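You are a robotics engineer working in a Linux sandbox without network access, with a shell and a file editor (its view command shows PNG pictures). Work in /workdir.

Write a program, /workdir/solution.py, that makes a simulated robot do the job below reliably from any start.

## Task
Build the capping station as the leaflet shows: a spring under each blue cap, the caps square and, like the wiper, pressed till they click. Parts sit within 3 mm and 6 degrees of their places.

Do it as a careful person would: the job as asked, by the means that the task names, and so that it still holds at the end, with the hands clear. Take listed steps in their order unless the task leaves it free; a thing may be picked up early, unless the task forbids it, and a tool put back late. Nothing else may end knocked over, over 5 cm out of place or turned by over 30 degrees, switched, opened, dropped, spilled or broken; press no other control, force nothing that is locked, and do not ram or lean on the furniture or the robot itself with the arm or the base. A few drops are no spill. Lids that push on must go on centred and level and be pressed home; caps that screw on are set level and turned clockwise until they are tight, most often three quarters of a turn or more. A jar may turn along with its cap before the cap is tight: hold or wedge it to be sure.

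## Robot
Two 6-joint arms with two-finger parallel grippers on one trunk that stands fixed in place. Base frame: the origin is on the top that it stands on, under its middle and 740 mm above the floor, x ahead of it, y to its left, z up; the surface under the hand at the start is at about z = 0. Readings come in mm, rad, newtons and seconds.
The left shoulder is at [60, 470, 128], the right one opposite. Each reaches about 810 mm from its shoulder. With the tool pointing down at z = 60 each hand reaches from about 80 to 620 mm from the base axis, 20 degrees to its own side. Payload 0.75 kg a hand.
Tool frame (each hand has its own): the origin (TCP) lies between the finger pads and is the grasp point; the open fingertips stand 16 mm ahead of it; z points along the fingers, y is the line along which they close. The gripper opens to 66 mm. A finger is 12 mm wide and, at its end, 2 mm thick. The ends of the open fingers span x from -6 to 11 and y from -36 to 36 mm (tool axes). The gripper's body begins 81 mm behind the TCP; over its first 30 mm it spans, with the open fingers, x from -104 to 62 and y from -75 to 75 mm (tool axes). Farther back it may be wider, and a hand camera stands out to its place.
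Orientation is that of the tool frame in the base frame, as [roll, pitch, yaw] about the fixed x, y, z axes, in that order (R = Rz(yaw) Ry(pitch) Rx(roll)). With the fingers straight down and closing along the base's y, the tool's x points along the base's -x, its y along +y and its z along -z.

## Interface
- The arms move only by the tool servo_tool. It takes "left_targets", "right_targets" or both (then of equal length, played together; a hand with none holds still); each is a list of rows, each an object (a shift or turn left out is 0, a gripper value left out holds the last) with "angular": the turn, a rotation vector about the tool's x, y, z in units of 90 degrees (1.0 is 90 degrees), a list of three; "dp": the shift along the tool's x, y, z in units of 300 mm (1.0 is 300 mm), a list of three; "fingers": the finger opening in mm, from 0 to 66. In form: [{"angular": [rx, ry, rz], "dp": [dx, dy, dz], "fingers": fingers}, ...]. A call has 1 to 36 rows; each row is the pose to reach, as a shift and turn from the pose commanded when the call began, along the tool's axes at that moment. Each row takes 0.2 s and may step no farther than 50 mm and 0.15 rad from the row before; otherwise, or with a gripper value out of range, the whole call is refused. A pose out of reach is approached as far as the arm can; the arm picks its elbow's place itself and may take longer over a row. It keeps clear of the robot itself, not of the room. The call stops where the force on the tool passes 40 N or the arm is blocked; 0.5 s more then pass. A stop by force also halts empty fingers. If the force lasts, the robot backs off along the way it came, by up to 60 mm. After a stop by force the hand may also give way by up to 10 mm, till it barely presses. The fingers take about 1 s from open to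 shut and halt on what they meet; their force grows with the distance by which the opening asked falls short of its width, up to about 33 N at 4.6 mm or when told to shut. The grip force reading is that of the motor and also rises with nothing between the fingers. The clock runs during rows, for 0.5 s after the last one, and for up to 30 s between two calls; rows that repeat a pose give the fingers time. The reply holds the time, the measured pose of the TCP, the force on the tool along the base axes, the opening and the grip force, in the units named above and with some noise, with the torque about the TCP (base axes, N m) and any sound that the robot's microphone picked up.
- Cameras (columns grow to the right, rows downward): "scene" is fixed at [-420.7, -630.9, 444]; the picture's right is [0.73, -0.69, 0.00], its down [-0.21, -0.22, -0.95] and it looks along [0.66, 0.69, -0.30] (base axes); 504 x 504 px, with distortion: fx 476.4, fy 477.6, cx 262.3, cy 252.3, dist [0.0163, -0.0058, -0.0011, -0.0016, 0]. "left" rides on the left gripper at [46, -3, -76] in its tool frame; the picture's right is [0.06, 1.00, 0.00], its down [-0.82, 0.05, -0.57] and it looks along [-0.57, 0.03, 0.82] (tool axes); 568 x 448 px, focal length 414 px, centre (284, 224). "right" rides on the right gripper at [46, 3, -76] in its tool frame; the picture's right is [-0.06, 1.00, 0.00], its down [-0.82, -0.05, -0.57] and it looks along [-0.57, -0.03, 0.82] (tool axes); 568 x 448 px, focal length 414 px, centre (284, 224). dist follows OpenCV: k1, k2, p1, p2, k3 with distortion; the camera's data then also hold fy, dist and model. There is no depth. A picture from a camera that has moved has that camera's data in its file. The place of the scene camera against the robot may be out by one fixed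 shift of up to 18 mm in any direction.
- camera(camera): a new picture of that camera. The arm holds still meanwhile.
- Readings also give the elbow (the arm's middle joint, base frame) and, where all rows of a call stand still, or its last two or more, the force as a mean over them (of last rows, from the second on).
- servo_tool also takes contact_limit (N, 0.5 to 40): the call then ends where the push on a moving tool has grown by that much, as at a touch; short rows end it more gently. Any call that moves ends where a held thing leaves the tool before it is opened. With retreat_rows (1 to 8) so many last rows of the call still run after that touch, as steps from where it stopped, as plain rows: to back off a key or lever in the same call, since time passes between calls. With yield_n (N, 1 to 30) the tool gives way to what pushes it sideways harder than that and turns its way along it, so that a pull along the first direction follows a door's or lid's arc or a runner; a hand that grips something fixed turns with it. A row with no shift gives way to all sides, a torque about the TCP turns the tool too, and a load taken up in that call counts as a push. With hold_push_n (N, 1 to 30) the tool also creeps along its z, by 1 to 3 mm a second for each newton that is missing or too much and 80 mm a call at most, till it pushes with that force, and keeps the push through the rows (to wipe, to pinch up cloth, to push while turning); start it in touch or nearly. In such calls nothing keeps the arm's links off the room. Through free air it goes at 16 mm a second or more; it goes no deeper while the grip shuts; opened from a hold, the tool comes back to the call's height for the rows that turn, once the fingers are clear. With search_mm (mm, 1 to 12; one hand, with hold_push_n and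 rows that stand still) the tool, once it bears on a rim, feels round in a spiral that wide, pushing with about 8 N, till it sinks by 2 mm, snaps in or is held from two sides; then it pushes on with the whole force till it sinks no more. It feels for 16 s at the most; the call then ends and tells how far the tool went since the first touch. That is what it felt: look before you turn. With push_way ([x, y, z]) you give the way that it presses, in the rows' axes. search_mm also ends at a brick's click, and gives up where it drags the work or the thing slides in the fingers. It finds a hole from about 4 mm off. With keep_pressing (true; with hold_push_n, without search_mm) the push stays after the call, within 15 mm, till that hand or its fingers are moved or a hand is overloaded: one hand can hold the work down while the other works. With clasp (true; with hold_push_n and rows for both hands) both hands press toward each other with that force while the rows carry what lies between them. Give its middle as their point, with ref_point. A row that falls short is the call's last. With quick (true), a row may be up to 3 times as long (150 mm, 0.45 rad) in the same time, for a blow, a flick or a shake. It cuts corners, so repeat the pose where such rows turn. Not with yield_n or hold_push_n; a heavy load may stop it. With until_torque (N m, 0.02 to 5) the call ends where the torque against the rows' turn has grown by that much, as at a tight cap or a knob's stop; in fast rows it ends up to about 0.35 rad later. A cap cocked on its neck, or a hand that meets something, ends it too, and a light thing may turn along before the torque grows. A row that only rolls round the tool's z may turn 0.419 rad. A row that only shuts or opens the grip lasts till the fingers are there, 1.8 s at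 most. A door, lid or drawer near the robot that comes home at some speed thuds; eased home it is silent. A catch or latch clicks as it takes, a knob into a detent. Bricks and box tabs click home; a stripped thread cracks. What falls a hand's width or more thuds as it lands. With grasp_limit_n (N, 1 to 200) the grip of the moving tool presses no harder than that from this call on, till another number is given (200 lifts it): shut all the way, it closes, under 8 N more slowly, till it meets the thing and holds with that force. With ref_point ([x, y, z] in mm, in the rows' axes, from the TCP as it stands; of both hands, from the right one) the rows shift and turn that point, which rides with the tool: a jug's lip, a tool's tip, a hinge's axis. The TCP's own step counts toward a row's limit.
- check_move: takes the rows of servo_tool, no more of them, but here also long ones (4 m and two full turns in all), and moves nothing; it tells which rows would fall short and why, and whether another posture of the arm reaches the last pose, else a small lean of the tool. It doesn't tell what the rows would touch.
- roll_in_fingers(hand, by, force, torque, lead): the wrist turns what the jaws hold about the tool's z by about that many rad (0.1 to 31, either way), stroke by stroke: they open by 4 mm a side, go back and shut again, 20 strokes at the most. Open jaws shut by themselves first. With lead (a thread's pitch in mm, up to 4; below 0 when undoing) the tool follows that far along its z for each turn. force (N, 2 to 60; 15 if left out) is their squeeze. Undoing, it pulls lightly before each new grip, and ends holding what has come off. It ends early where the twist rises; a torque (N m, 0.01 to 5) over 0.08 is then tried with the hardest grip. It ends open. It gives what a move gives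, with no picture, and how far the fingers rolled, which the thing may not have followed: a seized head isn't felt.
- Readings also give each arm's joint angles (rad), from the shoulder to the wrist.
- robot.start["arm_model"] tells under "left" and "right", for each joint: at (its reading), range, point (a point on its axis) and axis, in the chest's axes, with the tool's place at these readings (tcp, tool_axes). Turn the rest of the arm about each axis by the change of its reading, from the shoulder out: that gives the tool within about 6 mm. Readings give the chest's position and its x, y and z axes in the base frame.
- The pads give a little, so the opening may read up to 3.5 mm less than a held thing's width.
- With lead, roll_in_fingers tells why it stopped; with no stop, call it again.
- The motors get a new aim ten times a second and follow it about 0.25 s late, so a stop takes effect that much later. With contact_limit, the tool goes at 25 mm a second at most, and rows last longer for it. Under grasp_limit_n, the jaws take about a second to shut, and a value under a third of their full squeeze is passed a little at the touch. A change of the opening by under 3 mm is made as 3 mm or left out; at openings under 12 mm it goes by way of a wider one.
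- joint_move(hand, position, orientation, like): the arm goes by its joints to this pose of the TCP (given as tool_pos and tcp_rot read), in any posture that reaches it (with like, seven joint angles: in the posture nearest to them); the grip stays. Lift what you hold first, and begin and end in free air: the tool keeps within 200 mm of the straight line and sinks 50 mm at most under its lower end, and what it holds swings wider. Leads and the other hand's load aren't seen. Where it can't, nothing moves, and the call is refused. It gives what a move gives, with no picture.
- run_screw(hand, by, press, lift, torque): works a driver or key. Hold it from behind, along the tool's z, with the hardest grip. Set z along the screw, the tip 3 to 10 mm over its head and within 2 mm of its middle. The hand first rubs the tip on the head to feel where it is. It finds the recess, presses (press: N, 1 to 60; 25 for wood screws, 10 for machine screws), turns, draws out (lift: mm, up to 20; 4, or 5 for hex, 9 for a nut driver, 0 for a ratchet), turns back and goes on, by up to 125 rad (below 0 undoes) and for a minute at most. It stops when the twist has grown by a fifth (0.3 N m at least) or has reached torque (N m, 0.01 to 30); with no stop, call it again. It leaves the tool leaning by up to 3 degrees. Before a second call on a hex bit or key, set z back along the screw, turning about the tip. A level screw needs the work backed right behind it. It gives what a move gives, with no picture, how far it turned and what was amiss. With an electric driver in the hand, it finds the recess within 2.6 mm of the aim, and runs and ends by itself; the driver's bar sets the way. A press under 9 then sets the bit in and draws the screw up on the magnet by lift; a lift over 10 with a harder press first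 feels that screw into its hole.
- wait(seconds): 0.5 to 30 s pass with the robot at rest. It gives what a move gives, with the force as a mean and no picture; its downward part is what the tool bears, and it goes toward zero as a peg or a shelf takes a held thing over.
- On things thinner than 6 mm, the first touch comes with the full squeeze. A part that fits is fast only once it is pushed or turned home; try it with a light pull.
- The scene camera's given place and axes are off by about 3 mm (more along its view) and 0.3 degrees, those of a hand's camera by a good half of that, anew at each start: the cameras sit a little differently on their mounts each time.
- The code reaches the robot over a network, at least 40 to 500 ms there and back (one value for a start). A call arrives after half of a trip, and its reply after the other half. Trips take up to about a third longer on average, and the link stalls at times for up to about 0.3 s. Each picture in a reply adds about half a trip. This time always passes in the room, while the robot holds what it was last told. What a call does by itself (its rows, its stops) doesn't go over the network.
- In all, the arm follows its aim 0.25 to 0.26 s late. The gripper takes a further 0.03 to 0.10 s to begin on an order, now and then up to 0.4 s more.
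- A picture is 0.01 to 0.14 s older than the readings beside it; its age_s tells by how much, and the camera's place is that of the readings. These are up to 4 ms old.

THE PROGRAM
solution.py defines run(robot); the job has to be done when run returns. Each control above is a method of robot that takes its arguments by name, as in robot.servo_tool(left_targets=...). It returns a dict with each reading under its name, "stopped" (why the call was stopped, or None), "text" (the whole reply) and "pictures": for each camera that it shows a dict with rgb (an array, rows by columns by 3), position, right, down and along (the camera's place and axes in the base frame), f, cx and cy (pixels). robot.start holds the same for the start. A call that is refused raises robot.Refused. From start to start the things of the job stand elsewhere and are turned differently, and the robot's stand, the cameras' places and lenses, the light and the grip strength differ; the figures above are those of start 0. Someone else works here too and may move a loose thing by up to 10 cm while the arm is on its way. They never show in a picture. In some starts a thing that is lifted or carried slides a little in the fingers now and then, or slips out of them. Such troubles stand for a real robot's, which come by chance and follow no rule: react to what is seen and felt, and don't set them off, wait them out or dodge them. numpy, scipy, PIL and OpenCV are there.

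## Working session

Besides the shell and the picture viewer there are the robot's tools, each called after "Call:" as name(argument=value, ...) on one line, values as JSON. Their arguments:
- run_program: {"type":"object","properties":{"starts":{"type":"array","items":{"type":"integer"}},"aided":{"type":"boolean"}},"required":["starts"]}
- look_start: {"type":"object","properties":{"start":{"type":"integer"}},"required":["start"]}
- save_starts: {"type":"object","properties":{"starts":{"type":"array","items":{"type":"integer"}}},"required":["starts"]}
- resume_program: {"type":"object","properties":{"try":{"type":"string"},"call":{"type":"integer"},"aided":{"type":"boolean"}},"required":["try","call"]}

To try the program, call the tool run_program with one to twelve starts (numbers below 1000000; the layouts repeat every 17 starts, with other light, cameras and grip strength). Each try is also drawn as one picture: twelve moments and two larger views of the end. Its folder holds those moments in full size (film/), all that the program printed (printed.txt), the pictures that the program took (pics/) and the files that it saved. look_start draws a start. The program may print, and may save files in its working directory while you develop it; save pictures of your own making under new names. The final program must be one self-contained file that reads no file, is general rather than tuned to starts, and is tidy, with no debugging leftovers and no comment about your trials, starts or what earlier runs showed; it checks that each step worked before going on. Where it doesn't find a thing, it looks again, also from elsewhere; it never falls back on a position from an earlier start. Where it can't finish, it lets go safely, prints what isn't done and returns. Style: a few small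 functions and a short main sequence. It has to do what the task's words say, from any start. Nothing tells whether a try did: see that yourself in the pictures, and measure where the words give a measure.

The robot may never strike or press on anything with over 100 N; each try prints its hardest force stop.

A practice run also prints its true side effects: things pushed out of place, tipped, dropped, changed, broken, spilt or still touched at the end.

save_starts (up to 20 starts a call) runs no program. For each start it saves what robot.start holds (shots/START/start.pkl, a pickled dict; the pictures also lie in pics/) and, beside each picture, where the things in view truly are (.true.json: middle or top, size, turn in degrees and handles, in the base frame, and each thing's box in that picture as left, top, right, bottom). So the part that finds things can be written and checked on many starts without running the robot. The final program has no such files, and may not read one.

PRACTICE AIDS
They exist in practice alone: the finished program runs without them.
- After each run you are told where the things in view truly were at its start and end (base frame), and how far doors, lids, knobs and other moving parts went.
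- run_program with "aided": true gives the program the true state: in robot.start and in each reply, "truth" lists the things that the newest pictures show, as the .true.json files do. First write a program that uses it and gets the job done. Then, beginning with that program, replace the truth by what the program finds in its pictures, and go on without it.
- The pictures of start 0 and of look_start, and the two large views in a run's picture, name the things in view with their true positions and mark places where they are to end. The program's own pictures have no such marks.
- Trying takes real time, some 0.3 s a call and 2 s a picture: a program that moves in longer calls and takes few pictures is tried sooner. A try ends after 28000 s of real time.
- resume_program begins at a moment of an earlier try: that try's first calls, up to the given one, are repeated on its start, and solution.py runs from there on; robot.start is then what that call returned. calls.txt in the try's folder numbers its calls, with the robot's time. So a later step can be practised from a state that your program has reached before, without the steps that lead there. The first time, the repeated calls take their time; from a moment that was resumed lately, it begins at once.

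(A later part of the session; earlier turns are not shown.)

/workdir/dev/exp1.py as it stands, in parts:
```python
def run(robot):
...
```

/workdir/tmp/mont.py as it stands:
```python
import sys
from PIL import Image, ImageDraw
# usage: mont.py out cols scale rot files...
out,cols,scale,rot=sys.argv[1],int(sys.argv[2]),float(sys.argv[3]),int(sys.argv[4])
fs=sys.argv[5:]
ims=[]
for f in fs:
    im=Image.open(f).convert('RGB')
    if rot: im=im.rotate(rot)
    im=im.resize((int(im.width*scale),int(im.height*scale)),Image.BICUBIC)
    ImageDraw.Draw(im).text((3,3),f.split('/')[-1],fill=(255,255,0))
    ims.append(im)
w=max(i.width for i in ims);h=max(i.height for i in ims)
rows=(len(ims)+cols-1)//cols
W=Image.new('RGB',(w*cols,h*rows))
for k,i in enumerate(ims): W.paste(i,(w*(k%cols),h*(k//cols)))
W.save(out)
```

Call:
run_program(starts=[0], aided=true)

```text
start 0: the program ran to its end; ended at 157 s after 119 calls; force stops 0; side effects: none; picture: runs/004_start0/film.png
truly, at the start (base frame, mm): lift gear middle [144.0, -7.0, 11.0], turned -115.0 degrees; waste ink pad middle [435.0, 43.0, 17.0], turned -146.0 degrees; spittoon funnel middle [127.0, 322.0, 15.0], turned 64.0 degrees; cap sled middle [84.0, 102.0, 17.0], turned -99.0 degrees; cap spring middle [264.0, 204.0, 8.0], turned 101.0 degrees; cap spring middle [255.0, -128.0, 8.0], turned -20.0 degrees; cap spring middle [423.0, -57.0, 8.0], turned 28.0 degrees; cap spring middle [365.0, -93.0, 8.0], turned 170.0 degrees; nozzle wiper middle [342.0, 280.0, 16.0], turned 140.0 degrees; nozzle cap middle [288.0, -259.0, 9.0], turned 89.0 degrees; nozzle cap middle [427.0, -114.0, 9.0], turned 60.0 degrees; nozzle cap middle [507.0, -270.0, 9.0], turned 34.0 degrees; nozzle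 cap middle [222.0, -195.0, 9.0], turned -78.0 degrees; peg strip middle [375.0, -255.0, 8.0], turned -90.0 degrees; station leaflet middle [619.0, 59.0, 133.0], turned -87.0 degrees
truly, at the end (base frame, mm): lift gear middle [144.0, -7.0, 11.0], turned -115.0 degrees; waste ink pad middle [435.0, 43.0, 17.0], turned -146.0 degrees; spittoon funnel middle [127.0, 322.0, 15.0], turned 64.0 degrees; cap sled middle [84.0, 102.0, 17.0], turned -99.0 degrees; cap spring middle [264.0, 204.0, 8.0], turned 101.0 degrees; cap spring middle [255.0, -128.0, 8.0], turned -20.0 degrees; cap spring middle [423.0, -57.0, 8.0], turned 28.0 degrees; cap spring middle [365.0, -93.0, 8.0], turned 170.0 degrees; nozzle wiper middle [342.0, 280.0, 16.0], turned 140.0 degrees; nozzle cap middle [288.0, -259.0, 9.0], turned 89.0 degrees; nozzle cap middle [427.0, -114.0, 9.0], turned 60.0 degrees; nozzle cap middle [507.0, -270.0, 9.0], turned 34.0 degrees; nozzle cap middle [222.0, -195.0, 9.0], turned -78.0 degrees; peg strip middle [375.0, -255.0, 8.0], turned -90.0 degrees
-1.1  3.3 -6. ] [-0.72 -0.17  0.09] None 94.1 [2.0, 4.7, -0.3]
move right [240 -70  85] err [-0.9 -3.   5.7] [ 0.61  0.11 -0.15] None 95.5 [-1.6, -3.4, -0.1]
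move right [270 -60  85] err [0.7 1.1 0.3] [ 0.24  0.04 -0.02] None 97.5 [-3.7, -4.8, -0.5]
move right [270 -90  90] err [ 2.9  0.6 -6.2] [-0.42  0.55 -0.68] None 100.0 [2.4, 3.1, -2.0]
move right [ 270 -140   90] err [-2.   2.   1.2] [0.06 0.09 0.39] None 102.5 [1.7, 3.7, 0.2]
move right [270 -60  85] err [ 1.1 -4.5  4.8] [ 0.63 -0.49  0.21] None 104.2 [-1.4, -4.2, -0.4]
move right [270   0  85] err [ 2.  -0.6 -0.6] [-0.17  0.03  0.27] None 105.9 [-2.4, -5.0, -0.6]
move right [ 280 -140  170] err [-3.4  6.1 -4.1] [-0.51  0.38 -0.3 ] None 108.2 [2.8, 3.1, 0.4]
move right [270 -60 120] err [ 1.  -6.6  5.3] [ 0.49 -0.17  0.09] None 111.9 [-1.4, -4.3, -0.5]
move right [270 -20  85] err [1.  1.3 0.7] [-0.11 -0.21  0.01] None 115.6 [-1.4, -4.7, 0.2]
move right [270 -60  85] err [-2.5  4.5 -8.9] [-0.57  0.09  0.01] None 117.1 [2.6, 5.1, -0.4]
move right [270 -60 120] err [-1.6 -2.8 -3.1] [-0.66  0.69  0.1 ] None 120.8 [-0.5, 1.9, -1.9]
move right [ 252. -195.  130.] err [1.6 2.3 4.9] [ 1.22 -0.47  0.5 ] None 124.1 [0.5, 3.3, 1.3]
move right [ 218.3 -177.4   55. ] err [ 3.4 -0.3  6.8] [ 0.97 -0.71 -0.59] None 125.5 [-0.4, -0.4, 1.0]
move right [ 206.9 -185.2   55. ] err [ 0.2  0.2 -4.2] [-0.68  0.17 -0.78] None 128.2 [1.6, 2.8, -1.3]
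move right [ 204.4 -198.7   55. ] err [-2.4  1.1 -1.2] [-0.06  0.16  0.58] None 130.7 [0.6, 3.4, -0.3]
move right [ 222. -195.   59.] err [-1.  -0.9  0.6] [ 0.21 -0.04  0.86] None 134.4 [2.1, 2.0, -1.1]
move right [ 211.6 -146.1   47. ] err [ 2.1 -2.7  1.8] [ 0.18  0.07 -0.83] None 137.1 [-0.5, -3.8, 0.3]
move right [ 173.1 -205.4   47. ] err [ 2.3  2.6 -1.1] [-0.52 -0.21 -0.53] None 140.8 [0.0, 2.3, -1.3]
move right [ 252. -195.  130.] err [-4.8 -2.5 -0.9] [0.32 0.17 0.72] None 142.8 [-2.3, -2.1, -0.9]
move right [174.  -7. 130.] err [ 3.5 -0.7 -0.7] [-0.36 -0.13 -0.49] None 145.0 [-0.9, -4.6, -1.6]
move right [127.1 -13.2  60. ] err [1.6 4.8 4.2] [ 0.49 -0.25  0.6 ] None 146.5 [0.4, 0.9, 1.5]
move right [135.  -22.6  60. ] err [ -3.2  -2.2 -11. ] [-1.39  0.23 -0.09] None 148.8 [0.3, 5.0, 0.0]
move right [144.  -7.  64.] err [ 0.4 -1.1  7.8] [ 1.03 -0.26  0.33] None 151.3 [-2.0, -5.1, -1.6]
move right [174.  -7. 130.] err [ 3.2  0.9 -7.9] [-0.89  0.69 -0.6 ] None 153.3 [2.1, 6.2, -0.9]
move right [ 300 -300  200] err [-0.9  0.8  0.8] [1.07 0.12 0.09] None 156.4 [2.4, 1.5, 1.3]
```

```bash
cd /workdir; cat > dev/rd.py <<'E'
import pickle, glob, numpy as np, re
from PIL import Image
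def load(run):
    """entries of a run's log; each picture gets 'file'."""
    d=run if '/' in run else glob.glob(f'/workdir/runs/{run}*')[0]
    out=[]
    with open(d+'/log.pkl','rb') as f:
        while True:
            try: out.append(pickle.load(f))
            except Exception: break
    for cam in ('left','right','scene'):
        files=sorted(glob.glob(f'{d}/pics/*_{cam}.png'),key=lambda s:int(s.split('/')[-1].split('_')[0]))
        ps=[e['rep']['pictures'][cam] for e in out if cam in e['rep']['pictures']]
        if len(ps)!=len(files): files=files[len(files)-len(ps):] if len(files)>len(ps) and not CUT else files
        for p,f in zip(ps,files): p['file']=f
    return out
CUT=True
def shots(run):
    """(tag, cam, picture, last readings, truth)"""
    res=[]; last=None
    for e in load(run):
        if 'clock' in e['rep']: last=e['rep']
        for cam,p in e['rep']['pictures'].items():
            if 'file' in p: res.append(dict(tag=e['tag'],cam=cam,pic=p,last=last,truth=e['rep'].get('truth'),n=e['n']))
    return res
def rgb(p): return np.array(Image.open(p['file']).convert('RGB'))
E
python3 - <<'E'
import sys; sys.path.insert(0,'/workdir/dev')
import rd, subprocess
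S=rd.shots('004')
for i,s in enumerate(S): print(i,s['tag'],s['cam'],s['pic']['file'].split('/')[-1],end=' | ')
def m(out,cols,sc,idx): subprocess.run(['python3','tmp/mont.py',out,str(cols),str(sc),'180']+[S[i]['pic']['file'] for i in idx])
m('tmp/a.png',4,0.85,[i for i,s in enumerate(S) if s['tag'] in('nozzle wiper','spittoon funnel','cap spring')])
m('tmp/b.png',4,0.85,[i for i,s in enumerate(S) if s['tag'] in('nozzle cap','lift gear') and s['cam']!='scene'])
E
```

```text
0 None scene 000_scene.png | 1 None right 000_right.png | 2 None left 000_left.png | 3 plate left 003_left.png | 4 plate left 006_left.png | 5 plate left 008_left.png | 6 plate left 010_left.png | 7 plate left 013_left.png | 8 plate left 015_left.png | 9 plate left 017_left.png | 10 plate left 020_left.png | 11 plate left 022_left.png | 12 plate left 024_left.png | 13 plate left 027_left.png | 14 plate left 029_left.png | 15 plate left 032_left.png | 16 plate left 034_left.png | 17 plate left 037_left.png | 18 plate left 039_left.png | 19 nozzle wiper left 043_left.png | 20 nozzle wiper left 045_left.png | 21 nozzle wiper left 048_left.png | 22 nozzle wiper left 050_left.png | 23 nozzle wiper left 053_left.png | 24 spittoon funnel left 058_left.png | 25 spittoon funnel left 060_left.png | 26 spittoon funnel left 063_left.png | 27 spittoon funnel left 065_left.png | 28 spittoon funnel left 068_left.png | 29 cap spring left 073_left.png | 30 cap spring left 075_left.png | 31 cap spring left 078_left.png | 32 cap spring left 080_left.png | 33 plate right 086_right.png | 34 plate right 089_right.png | 35 plate right 091_right.png | 36 plate right 093_right.png | 37 plate right 096_right.png | 38 plate right 098_right.png | 39 plate right 100_right.png | 40 plate right 103_right.png | 41 plate right 105_right.png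 | 42 plate right 108_right.png | 43 plate right 110_right.png | 44 plate right 112_right.png | 45 plate right 115_right.png | 46 nozzle cap right 118_right.png | 47 nozzle cap right 121_right.png | 48 nozzle cap right 123_right.png | 49 nozzle cap right 125_right.png | 50 nozzle cap right 128_right.png | 51 nozzle cap right 130_right.png | 52 lift gear right 135_right.png | 53 lift gear right 137_right.png | 54 lift gear right 139_right.png | 55 lift gear scene 143_scene.png | 
```

View /workdir/tmp/a.png

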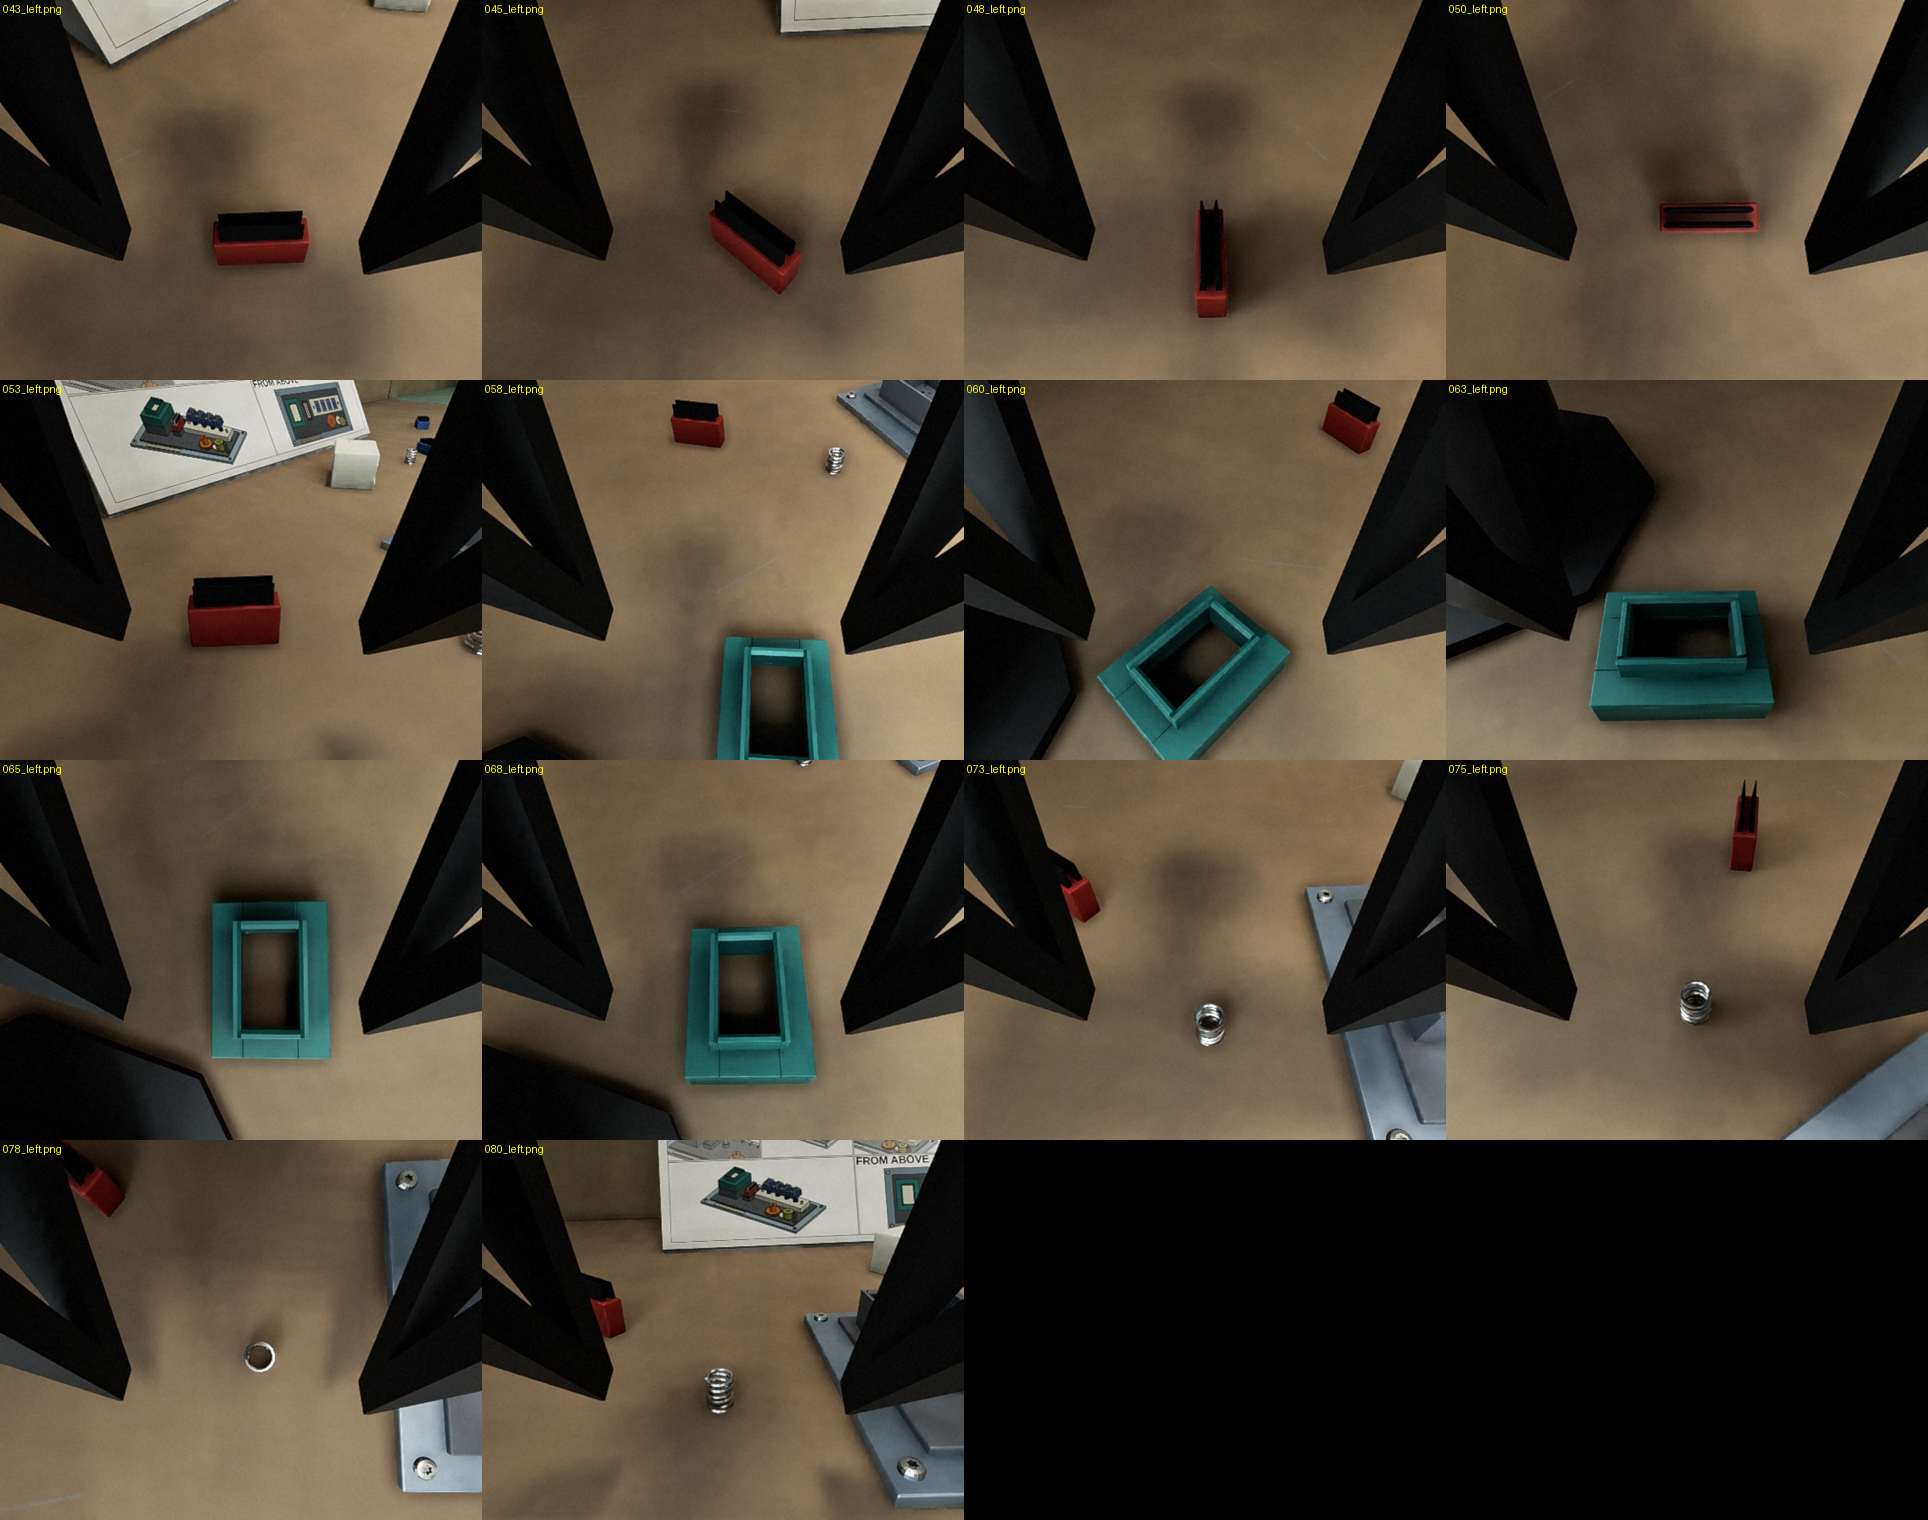

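View /workdir/tmp/b.png

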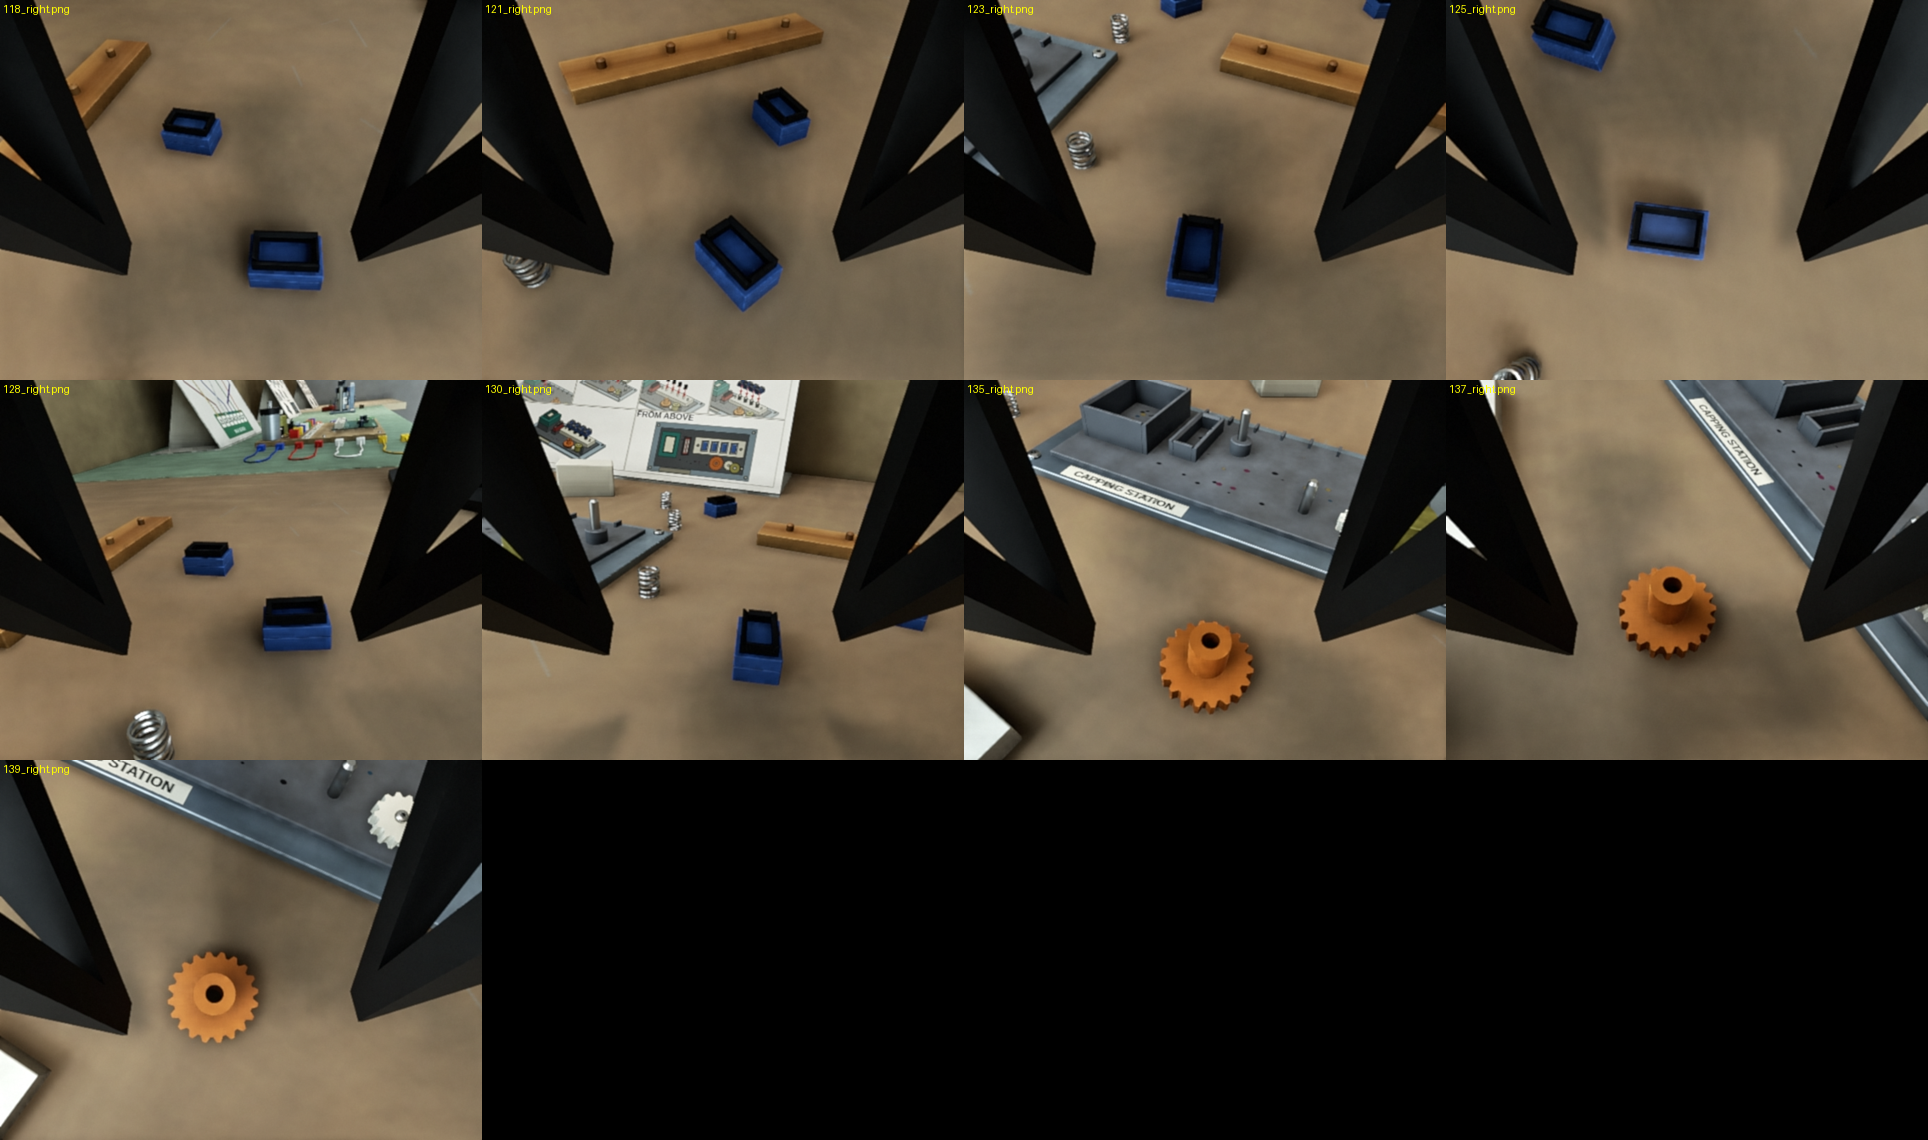

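```bash
cd /workdir; P=runs/004_start0/pics; python3 tmp/mont.py tmp/a.png 4 0.85 180 $P/{003,006,008,010,013,015,017,020,022,024,027,029}_left.png $P/{089,096,098,100}_right.png
```

```text
(no output)
```

View /workdir/tmp/a.png

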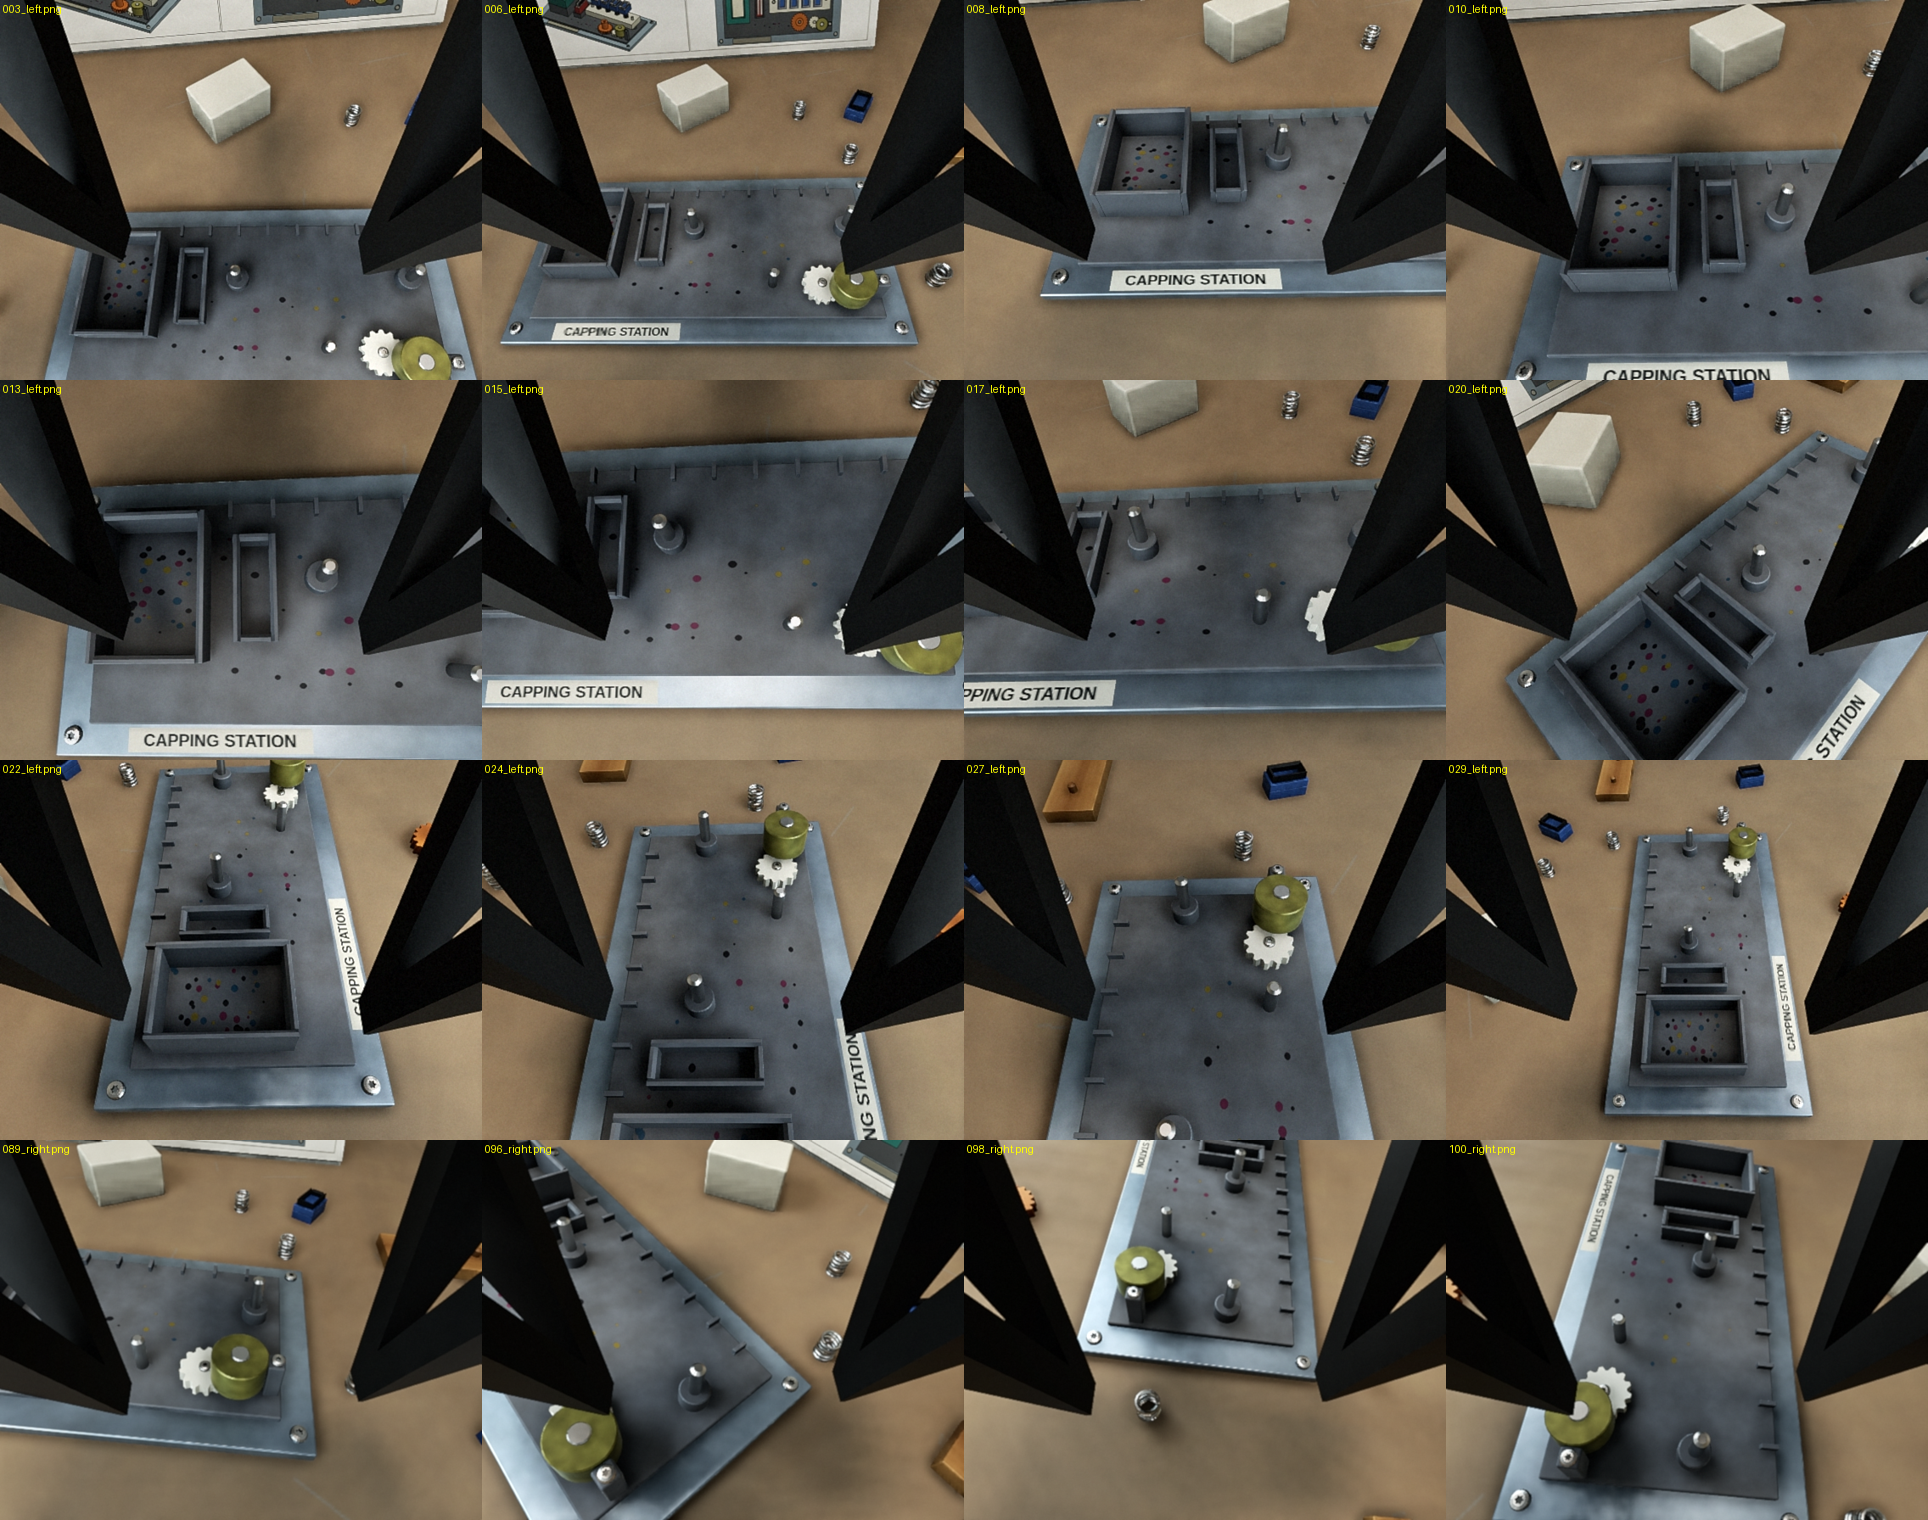

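```bash
cd /workdir; cat > dev/kin.py <<'E'
import numpy as np
from scipy.spatial.transform import Rotation as Rot
def rot(v):
    v=np.asarray(v,float); a=np.linalg.norm(v)
    if a<1e-12: return np.eye(3)
    x,y,z=v/a; K=np.array([[0,-z,y],[z,0,-x],[-y,x,0]])
    return np.eye(3)+np.sin(a)*K+(1-np.cos(a))*K@K
def rvec(R): return Rot.from_matrix(R).as_rotvec()
def T(p=(0,0,0),R=np.eye(3)):
    M=np.eye(4); M[:3,:3]=R; M[:3,3]=p; return M
def inv(M): return T(-M[:3,:3].T@M[:3,3],M[:3,:3].T)
USE=[0,1,3,4,5,6]
class Kin:
    def __init__(s,start,h):
        m=start['arm_model'][h]; c=np.array(start['chest position'])
        s.at=np.array(m['at'])[USE]; s.pt=np.array(m['point'])[USE]+[0,0,128.]; s.ax=np.array(m['axis'])[USE]; s.ax/=np.linalg.norm(s.ax,axis=1)[:,None]
        s.rng=np.array(m['range'])[USE]
        u,_,vt=np.linalg.svd(np.array(m['tool_axes']).T)
        s.T0=T(np.array(m['tcp'])+[0,0,128.],u@vt)
    def fk(s,q,jac=False,frames=False):
        M=np.eye(4); P=[];A=[]
        for i in range(6):
            P.append(M[:3,:3]@s.pt[i]+M[:3,3]); A.append(M[:3,:3]@s.ax[i])
            R=rot(s.ax[i]*(q[i]-s.at[i])); M=M@T(s.pt[i]-R@s.pt[i],R)
        M=M@s.T0; P=np.array(P);A=np.array(A)
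        if frames: return M,P,A
        if jac: return M,np.vstack([np.cross(A,M[:3,3]-P).T,A.T])
        return M
    def ik(s,G,q):
        q=np.array(q,float)
        for _ in range(30):
            M,J=s.fk(q,True); e=np.r_[G[:3,3]-M[:3,3],rvec(G[:3,:3]@M[:3,:3].T)]
            d=np.linalg.solve(J,e); q+=d*min(1,0.3/max(abs(d).max(),1e-9))
            if abs(d).max()<1e-7: break
        return q
def pose(rep,h): return T(rep[h+'_tool_pos'],Rot.from_euler('xyz',rep[h+'_tcp_rot']).as_matrix())
def joints(rep,h): return np.array(rep[h+'_joint angles'])[USE]
E
python3 - <<'E'
import sys; sys.path.insert(0,'/workdir/dev')
import rd; from kin import *
np.set_printoptions(precision=1,suppress=True,linewidth=200)
L=rd.load('004'); st=L[0]['rep']
for h in ('left','right'):
    K=Kin(st,h); cmd=pose(st,h); qp=joints(st,h)
    print(h)
    for e in L[1:]:
        if e['name']=='servo_tool' and h+'_targets' in e['kw']:
            row=e['kw'][h+'_targets'][-1]
            cmd=cmd@T(np.array(row['dp'])*300,rot(np.array(row['angular'])*np.pi/2))
            q=joints(e['rep'],h); M=pose(e['rep'],h)
            qm=K.ik(M,q); qc=K.ik(cmd,q)
            print('fkerr',(qm-q)*1000,'lag mrad',(qm-qc)*1000,'moved',(q-qp)*1000//1); qp=q
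E
```

```text
left
fkerr [-1.3 -0.8  0.4  1.3  1.5  0. ] lag mrad [ 5.  16.3 -8.5 -4.1  0.9  4.7] moved [ -32.  -63.  309.  148. -180.   -9.]
fkerr [-0.7  1.2 -1.8 -0.5  1.5 -0.1] lag mrad [-2.3 14.8 -5.3 -1.7  4.7 -6.1] moved [ 197. -119.  201. -148. -170.  177.]
fkerr [ 1.1  0.5 -0.4 -1.7  0.8  1.7] lag mrad [ 4.8 11.  -5.5 -2.9  3.6  8.6] moved [ -35. -182.  519.    0. -347.  -25.]
fkerr [ 1.2  0.1 -0.2 -0.3  0.7  1.5] lag mrad [  1.2 -12.9  13.9   2.3  -4.6   3.7] moved [ -99.   32.  -42.    5.    2. -107.]
fkerr [ 1.2  0.8 -0.5  0.4  1.1  1.7] lag mrad [  1.5 -12.   12.3  -5.1  -4.8   2.9] moved [-195.  264. -359.  335.  369. -238.]
fkerr [-0.2  0.1  0.5 -0.1 -0.7  0.5] lag mrad [ -0.8 -13.4  12.6  -7.5  -0.8  -2.8] moved [  91.  157. -282.   31.   88.  124.]
fkerr [-0.4 -0.8  1.  -0.2 -0.3 -0.1] lag mrad [-1.9 16.6 -8.6  0.7  4.8 -6.1] moved [ 201. -174.  296. -365. -336.  209.]
fkerr [-0.2  1.   0.3 -0.4 -0.1 -0.5] lag mrad [ 4.3 11.2 -3.2 -2.1 -2.4  9.8] moved [-170. -253.  344.   -9. -113. -942.]
fkerr [0.3 0.3 0.8 0.  0.9 1.6] lag mrad [ 3.9  6.4  0.5  1.1 -7.7  1.4] moved [ -57. -104.  153.    3.  -52. -860.]
fkerr [ 1.3 -1.5  0.5  0.1  0.6  0.4] lag mrad [ -1.6 -14.1  16.2  -0.5  -3.8  -0.3] moved [  84.  210. -315.   -5.  112.   98.]
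fkerr [-0.8 -0.6  1.2  0.7 -1.  -1.8] lag mrad [ -0.7 -12.2  14.3  -2.5  -3.5   2. ] moved [  50.  185. -299.   -1.  114.   49.]
fkerr [ 0.4 -1.5  0.3 -0.   0.8  0.6] lag mrad [  4.4   3.7   3.9   0.3 -10.1   9.9] moved [-164. -457.  443.    5.   12. -164.]
fkerr [-0.   0.9 -0.4  1.2 -1.  -1.1] lag mrad [ -3.5 -16.1  17.5   2.6  -4.3  -7.1] moved [ 102.  207. -166.    0.  -41. 1663.]
fkerr [-0.1 -0.2  0.4 -1.1 -0.8  0.4] lag mrad [ -3.4 -14.8  16.7  -0.9  -6.5  -4.5] moved [  42.  180. -158.   -4.  -26. 1623.]
fkerr [-0.4  0.4 -1.1  0.5  0.1 -0.1] lag mrad [ 3.4 11.5 -4.4 -2.5 -0.2  6.7] moved [ -29. -102.  191.    0.  -79.  -27.]
fkerr [ 0.6  0.8  0.1 -0.8  0.2 -0.1] lag mrad [ 2.9 10.  13.1  3.  -7.2  4.3] moved [   -9.   -58.   -37.     9.    92. -1585.]
fkerr [-0.6  0.1 -1.1  1.5 -0.2 -3.5] lag mrad [-2.2  7.3 -1.6 17.2 -4.9 -8.3] moved [ -511.  -391.   482.    14.  -112. -1214.]
fkerr [ 0.7 -0.6  0.4 -0.4 -0.5  0.5] lag mrad [ -1.5  -8.    1.7  18.5  -5.2 -11. ] moved [  -4.   -4.  208.  -21. -205.    4.]
fkerr [ 0.7 -1.   0.2  0.9  0.  -1. ] lag mrad [-11.  -12.5  15.2  18.1  -6.  -24.2] moved [ 42.  28.  -9.   0.   2. 824.]
fkerr [1.1 0.6 0.9 0.7 0.5 0.5] lag mrad [-10.3 -17.4  19.8  15.9  -9.9 -19. ] moved [ 31.  43. -69.  -2.   9. 823.]
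fkerr [-0.8  0.  -0.4 -0.  -0.5  0.6] lag mrad [ -5.  -10.3  12.9  10.8  -8.3  -2. ] moved [  -37.   346.  -406.   -36.   591. -1595.]
fkerr [-0.2 -2.3  2.1 -1.6 -1.1  1.1] lag mrad [  4.8   4.6  -0.2  26.2  -4.  -15.3] moved [  -91.  -700.   901.   206. -1146.  -248.]
fkerr [-1.1 -0.6 -0.7  0.8  0.8  0.2] lag mrad [ -1.8 -13.3  19.   12.1  -8.1 -13.5] moved [  62.  270. -593. -171.  741.  895.]
fkerr [ 1.   0.2  0.1  0.2 -0.4  0.4] lag mrad [-59.1  18.7  -5.2   5.6 -22.8 -28.1] moved [ 488. -562.  499.    0.   62.   82.]
fkerr [-0.9 -0.6  1.2 -1.7  1.1  0.4] lag mrad [-195.5   39.6  -96.4   -1.1   60.4 -101.7] moved [  34.    3.  120.    0. -111.   53.]
fkerr [ 0.7 -0.   0.3 -1.9 -0.2  1.4] lag mrad [-239.9    3.5 -115.5    0.5   97.3 -127.6] moved [138.  41.  22.   5. -96. 881.]
fkerr [-0.8 -0.7  0.9  0.5 -0.5 -0.8] lag mrad [-226.    -8.4 -101.1    0.9  104.6 -126.1] moved [ -9.  72.   0.   1. -45. 744.]
fkerr [ 0.9 -1.6  1.7 -0.5 -0.8  0.5] lag mrad [-154.    -9.1 -114.8  -23.   123.7   -0.9] moved [ -357.   316.  -180.   220.   338. -1993.]
fkerr [ 0.7 -0.2  1.   0.8  0.3  0.5] lag mrad [-1368.9   107.9  -263.4   547.     35.1 -1542.5] moved [ 242. -356.  202. -132. -246.  282.]
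fkerr [ 0.5  0.7 -0.3  0.5  1.5 -0.2] lag mrad [-1631.6   107.5  -227.9   428.8  -183.8 -1664.8] moved [   2.  -73. -125.  -96.  168.  461.]
fkerr [-0.8 -0.6  0.7  1.4 -0.7 -1.7] lag mrad [-819.9  678.2 -373.3  591.9  -59.5 -869.1] moved [-199.  559. -514.   33.  -89. -203.]
fkerr [-0.1 -0.7 -1.2 -0.8  1.3  1.1] lag mrad [-670.2  626.5 -377.6  637.2  -28.  -892.3] moved [  29.   68.  137.  -30. -239.   68.]
fkerr [ 0.5  0.3 -1.  -0.4  1.5 -1.3] lag mrad [-616.8  625.  -368.7  623.1    6.6 -848.8] moved [  14.   65.  -49.    7.   14. 1053.]
fkerr [-0.4 -1.1 -1.1 -0.7  1.  -0.8] lag mrad [-302.8  810.2 -462.1  163.   310.4 -224.7] moved [ -252.   213.  -228.   340.   420. -1412.]
fkerr [ 1.4  0.2  0.2 -0.8  2.3  1.8] lag mrad [-752.1  234.2 -232.   442.2 -502.5 -889.8] moved [ 599. -349.  498. -945. -588. 1129.]
fkerr [-0.4 -1.   1.5  1.6  0.1 -1.4] lag mrad [-853.4  685.7 -369.4  587.8 -102.  -875.1] moved [-403.  -15. -370.  602.  401. -821.]
fkerr [ 0.5 -1.   0.   0.5  1.4  0.2] lag mrad [1900.   698.1 -331.5 -572.7 -652.3 1726.4] moved [-635. -298.   72.    7.  248. -625.]
right
fkerr [-1.  -0.6  0.2  0.2 -0.4  1. ] lag mrad [ 4.4  0.4 -1.   5.1 -2.5  2.3] moved [-349. -276.  573.    0. -316. -350.]
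fkerr [-0.7 -0.7  1.4 -0.6 -0.  -1.4] lag mrad [ 3.3 -0.9  4.2 -4.4  2.3 -1.3] moved [ 843.  606. -576.  -10.  -22.  845.]
fkerr [-1.1 -0.  -0.1  0.3 -0.4  0.1] lag mrad [  4.5   3.6   4.  -10.4   5.5   1.7] moved [ 216.  170. -228.   -2.   56.  219.]
fkerr [-0.9  0.6  0.6  0.3 -0.5 -0.9] lag mrad [ 11.2  24.5  -8.2 -19.    7.4  13. ] moved [ -28.  -91.  395.    0. -303.  -28.]
fkerr [ 1.  -0.7 -0.1 -1.7 -1.2  0.2] lag mrad [  8.3   1.2   4.9 -14.8   6.8  10.9] moved [-101.    9.  -35.   16.    9. -101.]
fkerr [-1.   2.1 -0.9  0.6  1.1  1. ] lag mrad [  5.6  -0.    3.9 -11.7   0.7   7.4] moved [-196.  260. -349.  344.  355. -246.]
fkerr [ 0.6  0.7 -1.3  0.4 -0.1 -0.7] lag mrad [-0.6 21.8 -7.3 -7.7  5.2 11.7] moved [ 110. -240.  340. -348. -349. -615.]
fkerr [-0.4  0.9  0.6 -0.5 -0.2 -1.5] lag mrad [  7.3  21.  -10.9  -7.1   9.2  12.9] moved [ -48. -151.  196.   -3.  -59. -850.]
fkerr [-0.8 -0.2  1.8 -0.1 -2.1 -0.2] lag mrad [-0.7 -2.  10.1 -7.6 -1.9  0.7] moved [  82.  196. -291.   -5.   82.   84.]
fkerr [ 0.1  0.1  0.5  0.9 -2.4 -0.1] lag mrad [-4.2  0.4  9.9 -7.7 -0.8 -8.6] moved [  54.  219. -349.    1.  147.   52.]
fkerr [ 0.4 -0.3 -1.1  0.3  0.8  0.9] lag mrad [  9.9  24.4 -14.   -8.4   8.9  10.7] moved [-150. -452.  433.    2.   26. -140.]
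fkerr [-0.9  1.7 -0.7 -0.  -0.1  1.2] lag mrad [-2.6 -2.9 10.5 -5.2  3.5 -3.6] moved [  90.  194. -150.    2.  -69. 1653.]
fkerr [ 1.  -1.9  1.5 -1.  -0.5  0.7] lag mrad [-1.5  0.9  4.1 -8.9  6.6 -1.8] moved [  44.  191. -173.   -5.   -9. 1621.]
fkerr [-0.1 -1.4  0.6  0.  -1.6 -0.4] lag mrad [  8.7  26.2  -7.7 -12.8   2.4  10.2] moved [ -26. -104.  206.    0.  -93.  -27.]
fkerr [-0.7 -0.7  1.3  1.1 -0.9 -1.6] lag mrad [ 8.1 28.4 -0.3 -7.3  8.4  5.3] moved [  -13.   -55.   -56.     8.   114. -1586.]
fkerr [-0.2  0.6  1.5 -0.6 -0.2  0.5] lag mrad [ 8.8 15.9 -7.8 -7.   5.  -1.9] moved [-139. -423.  519.    2. -138. 1214.]
fkerr [ 1.   1.3  0.6  0.   0.4 -0.6] lag mrad [-1.6 -6.6 -5.2 -9.6  4.8  1. ] moved [ 108.   94.  154.  -10. -249.  133.]
fkerr [-0.4 -0.6  1.9 -0.4 -1.9 -0.3] lag mrad [ -0.5   9.3  -8.6 -13.2   4.6  18.1] moved [  30.    4.   40.    1.   -9. -754.]
fkerr [ 1.8  0.1 -1.6  0.1  0.8  0.5] lag mrad [  7.6  12.6  -7.8 -11.    2.5  14.9] moved [ -10.  -52.   56.    5.  -15. -820.]
fkerr [-0.2 -1.9  1.3  0.5  0.1 -3.8] lag mrad [  7.2   5.3  -3.8 -11.4  -0.7   0.4] moved [-321. -106.  217.  739. -264.  700.]
fkerr [-0.9 -0.6  1.7 -0.3 -0.7  0.5] lag mrad [-1.1 -3.6  7.  -5.  -0.5  2.2] moved [ 477.  481. -677. -955.  728. 1124.]
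fkerr [-1.1 -0.9  1.  -0.2 -0.1 -1.1] lag mrad [ -3.8  14.8 -10.9  -6.8  12.6   5.8] moved [  201.  -467.   683.  -400.  -641. -1013.]
fkerr [-1.8  0.8 -0.6 -0.4  1.  -1.5] lag mrad [ 7.7 -5.2 10.8 -8.5 -2.2  7.7] moved [-479.   40. -448.  620.  445. -727.]
fkerr [ 0.3 -2.3  3.1 -0.1 -3.3  1.3] lag mrad [  1.7   1.5  10.4 -10.   -0.4   8.7] moved [ 356.  482. -677.  -10.  205.   30.]
fkerr [ 0.1 -0.7 -0.3 -0.5  0.7 -1.4] lag mrad [ -0.1   7.6 -13.1 -12.6   8.8  -0.4] moved [ 100.   12.  206.    1. -236.   85.]
fkerr [ 0.9  0.4  0.   0.4  0.4 -0.9] lag mrad [  5.9  28.9  -8.5 -12.6   7.2   7.5] moved [ -15.  -10.   67.    2.  -27. -702.]
fkerr [ 0.9  0.3 -1.5 -0.3  0.4 -0.6] lag mrad [  5.5   4.4   0.9 -15.2   0.9   0.7] moved [-185.  234. -396.  396.  471.  461.]
fkerr [ 0.8 -0.8  0.5 -0.3 -0.9  0.1] lag mrad [-1.8 28.7 -9.6 -6.2  6.8  0.4] moved [  93. -221.  119. -387. -214.  501.]
fkerr [ 0.1  0.4  0.6 -0.1 -0.8  0.7] lag mrad [10.2 13.8 -5.8 -5.4 -1.5 10.3] moved [-710. -675.  621.    8.   26. -725.]
```

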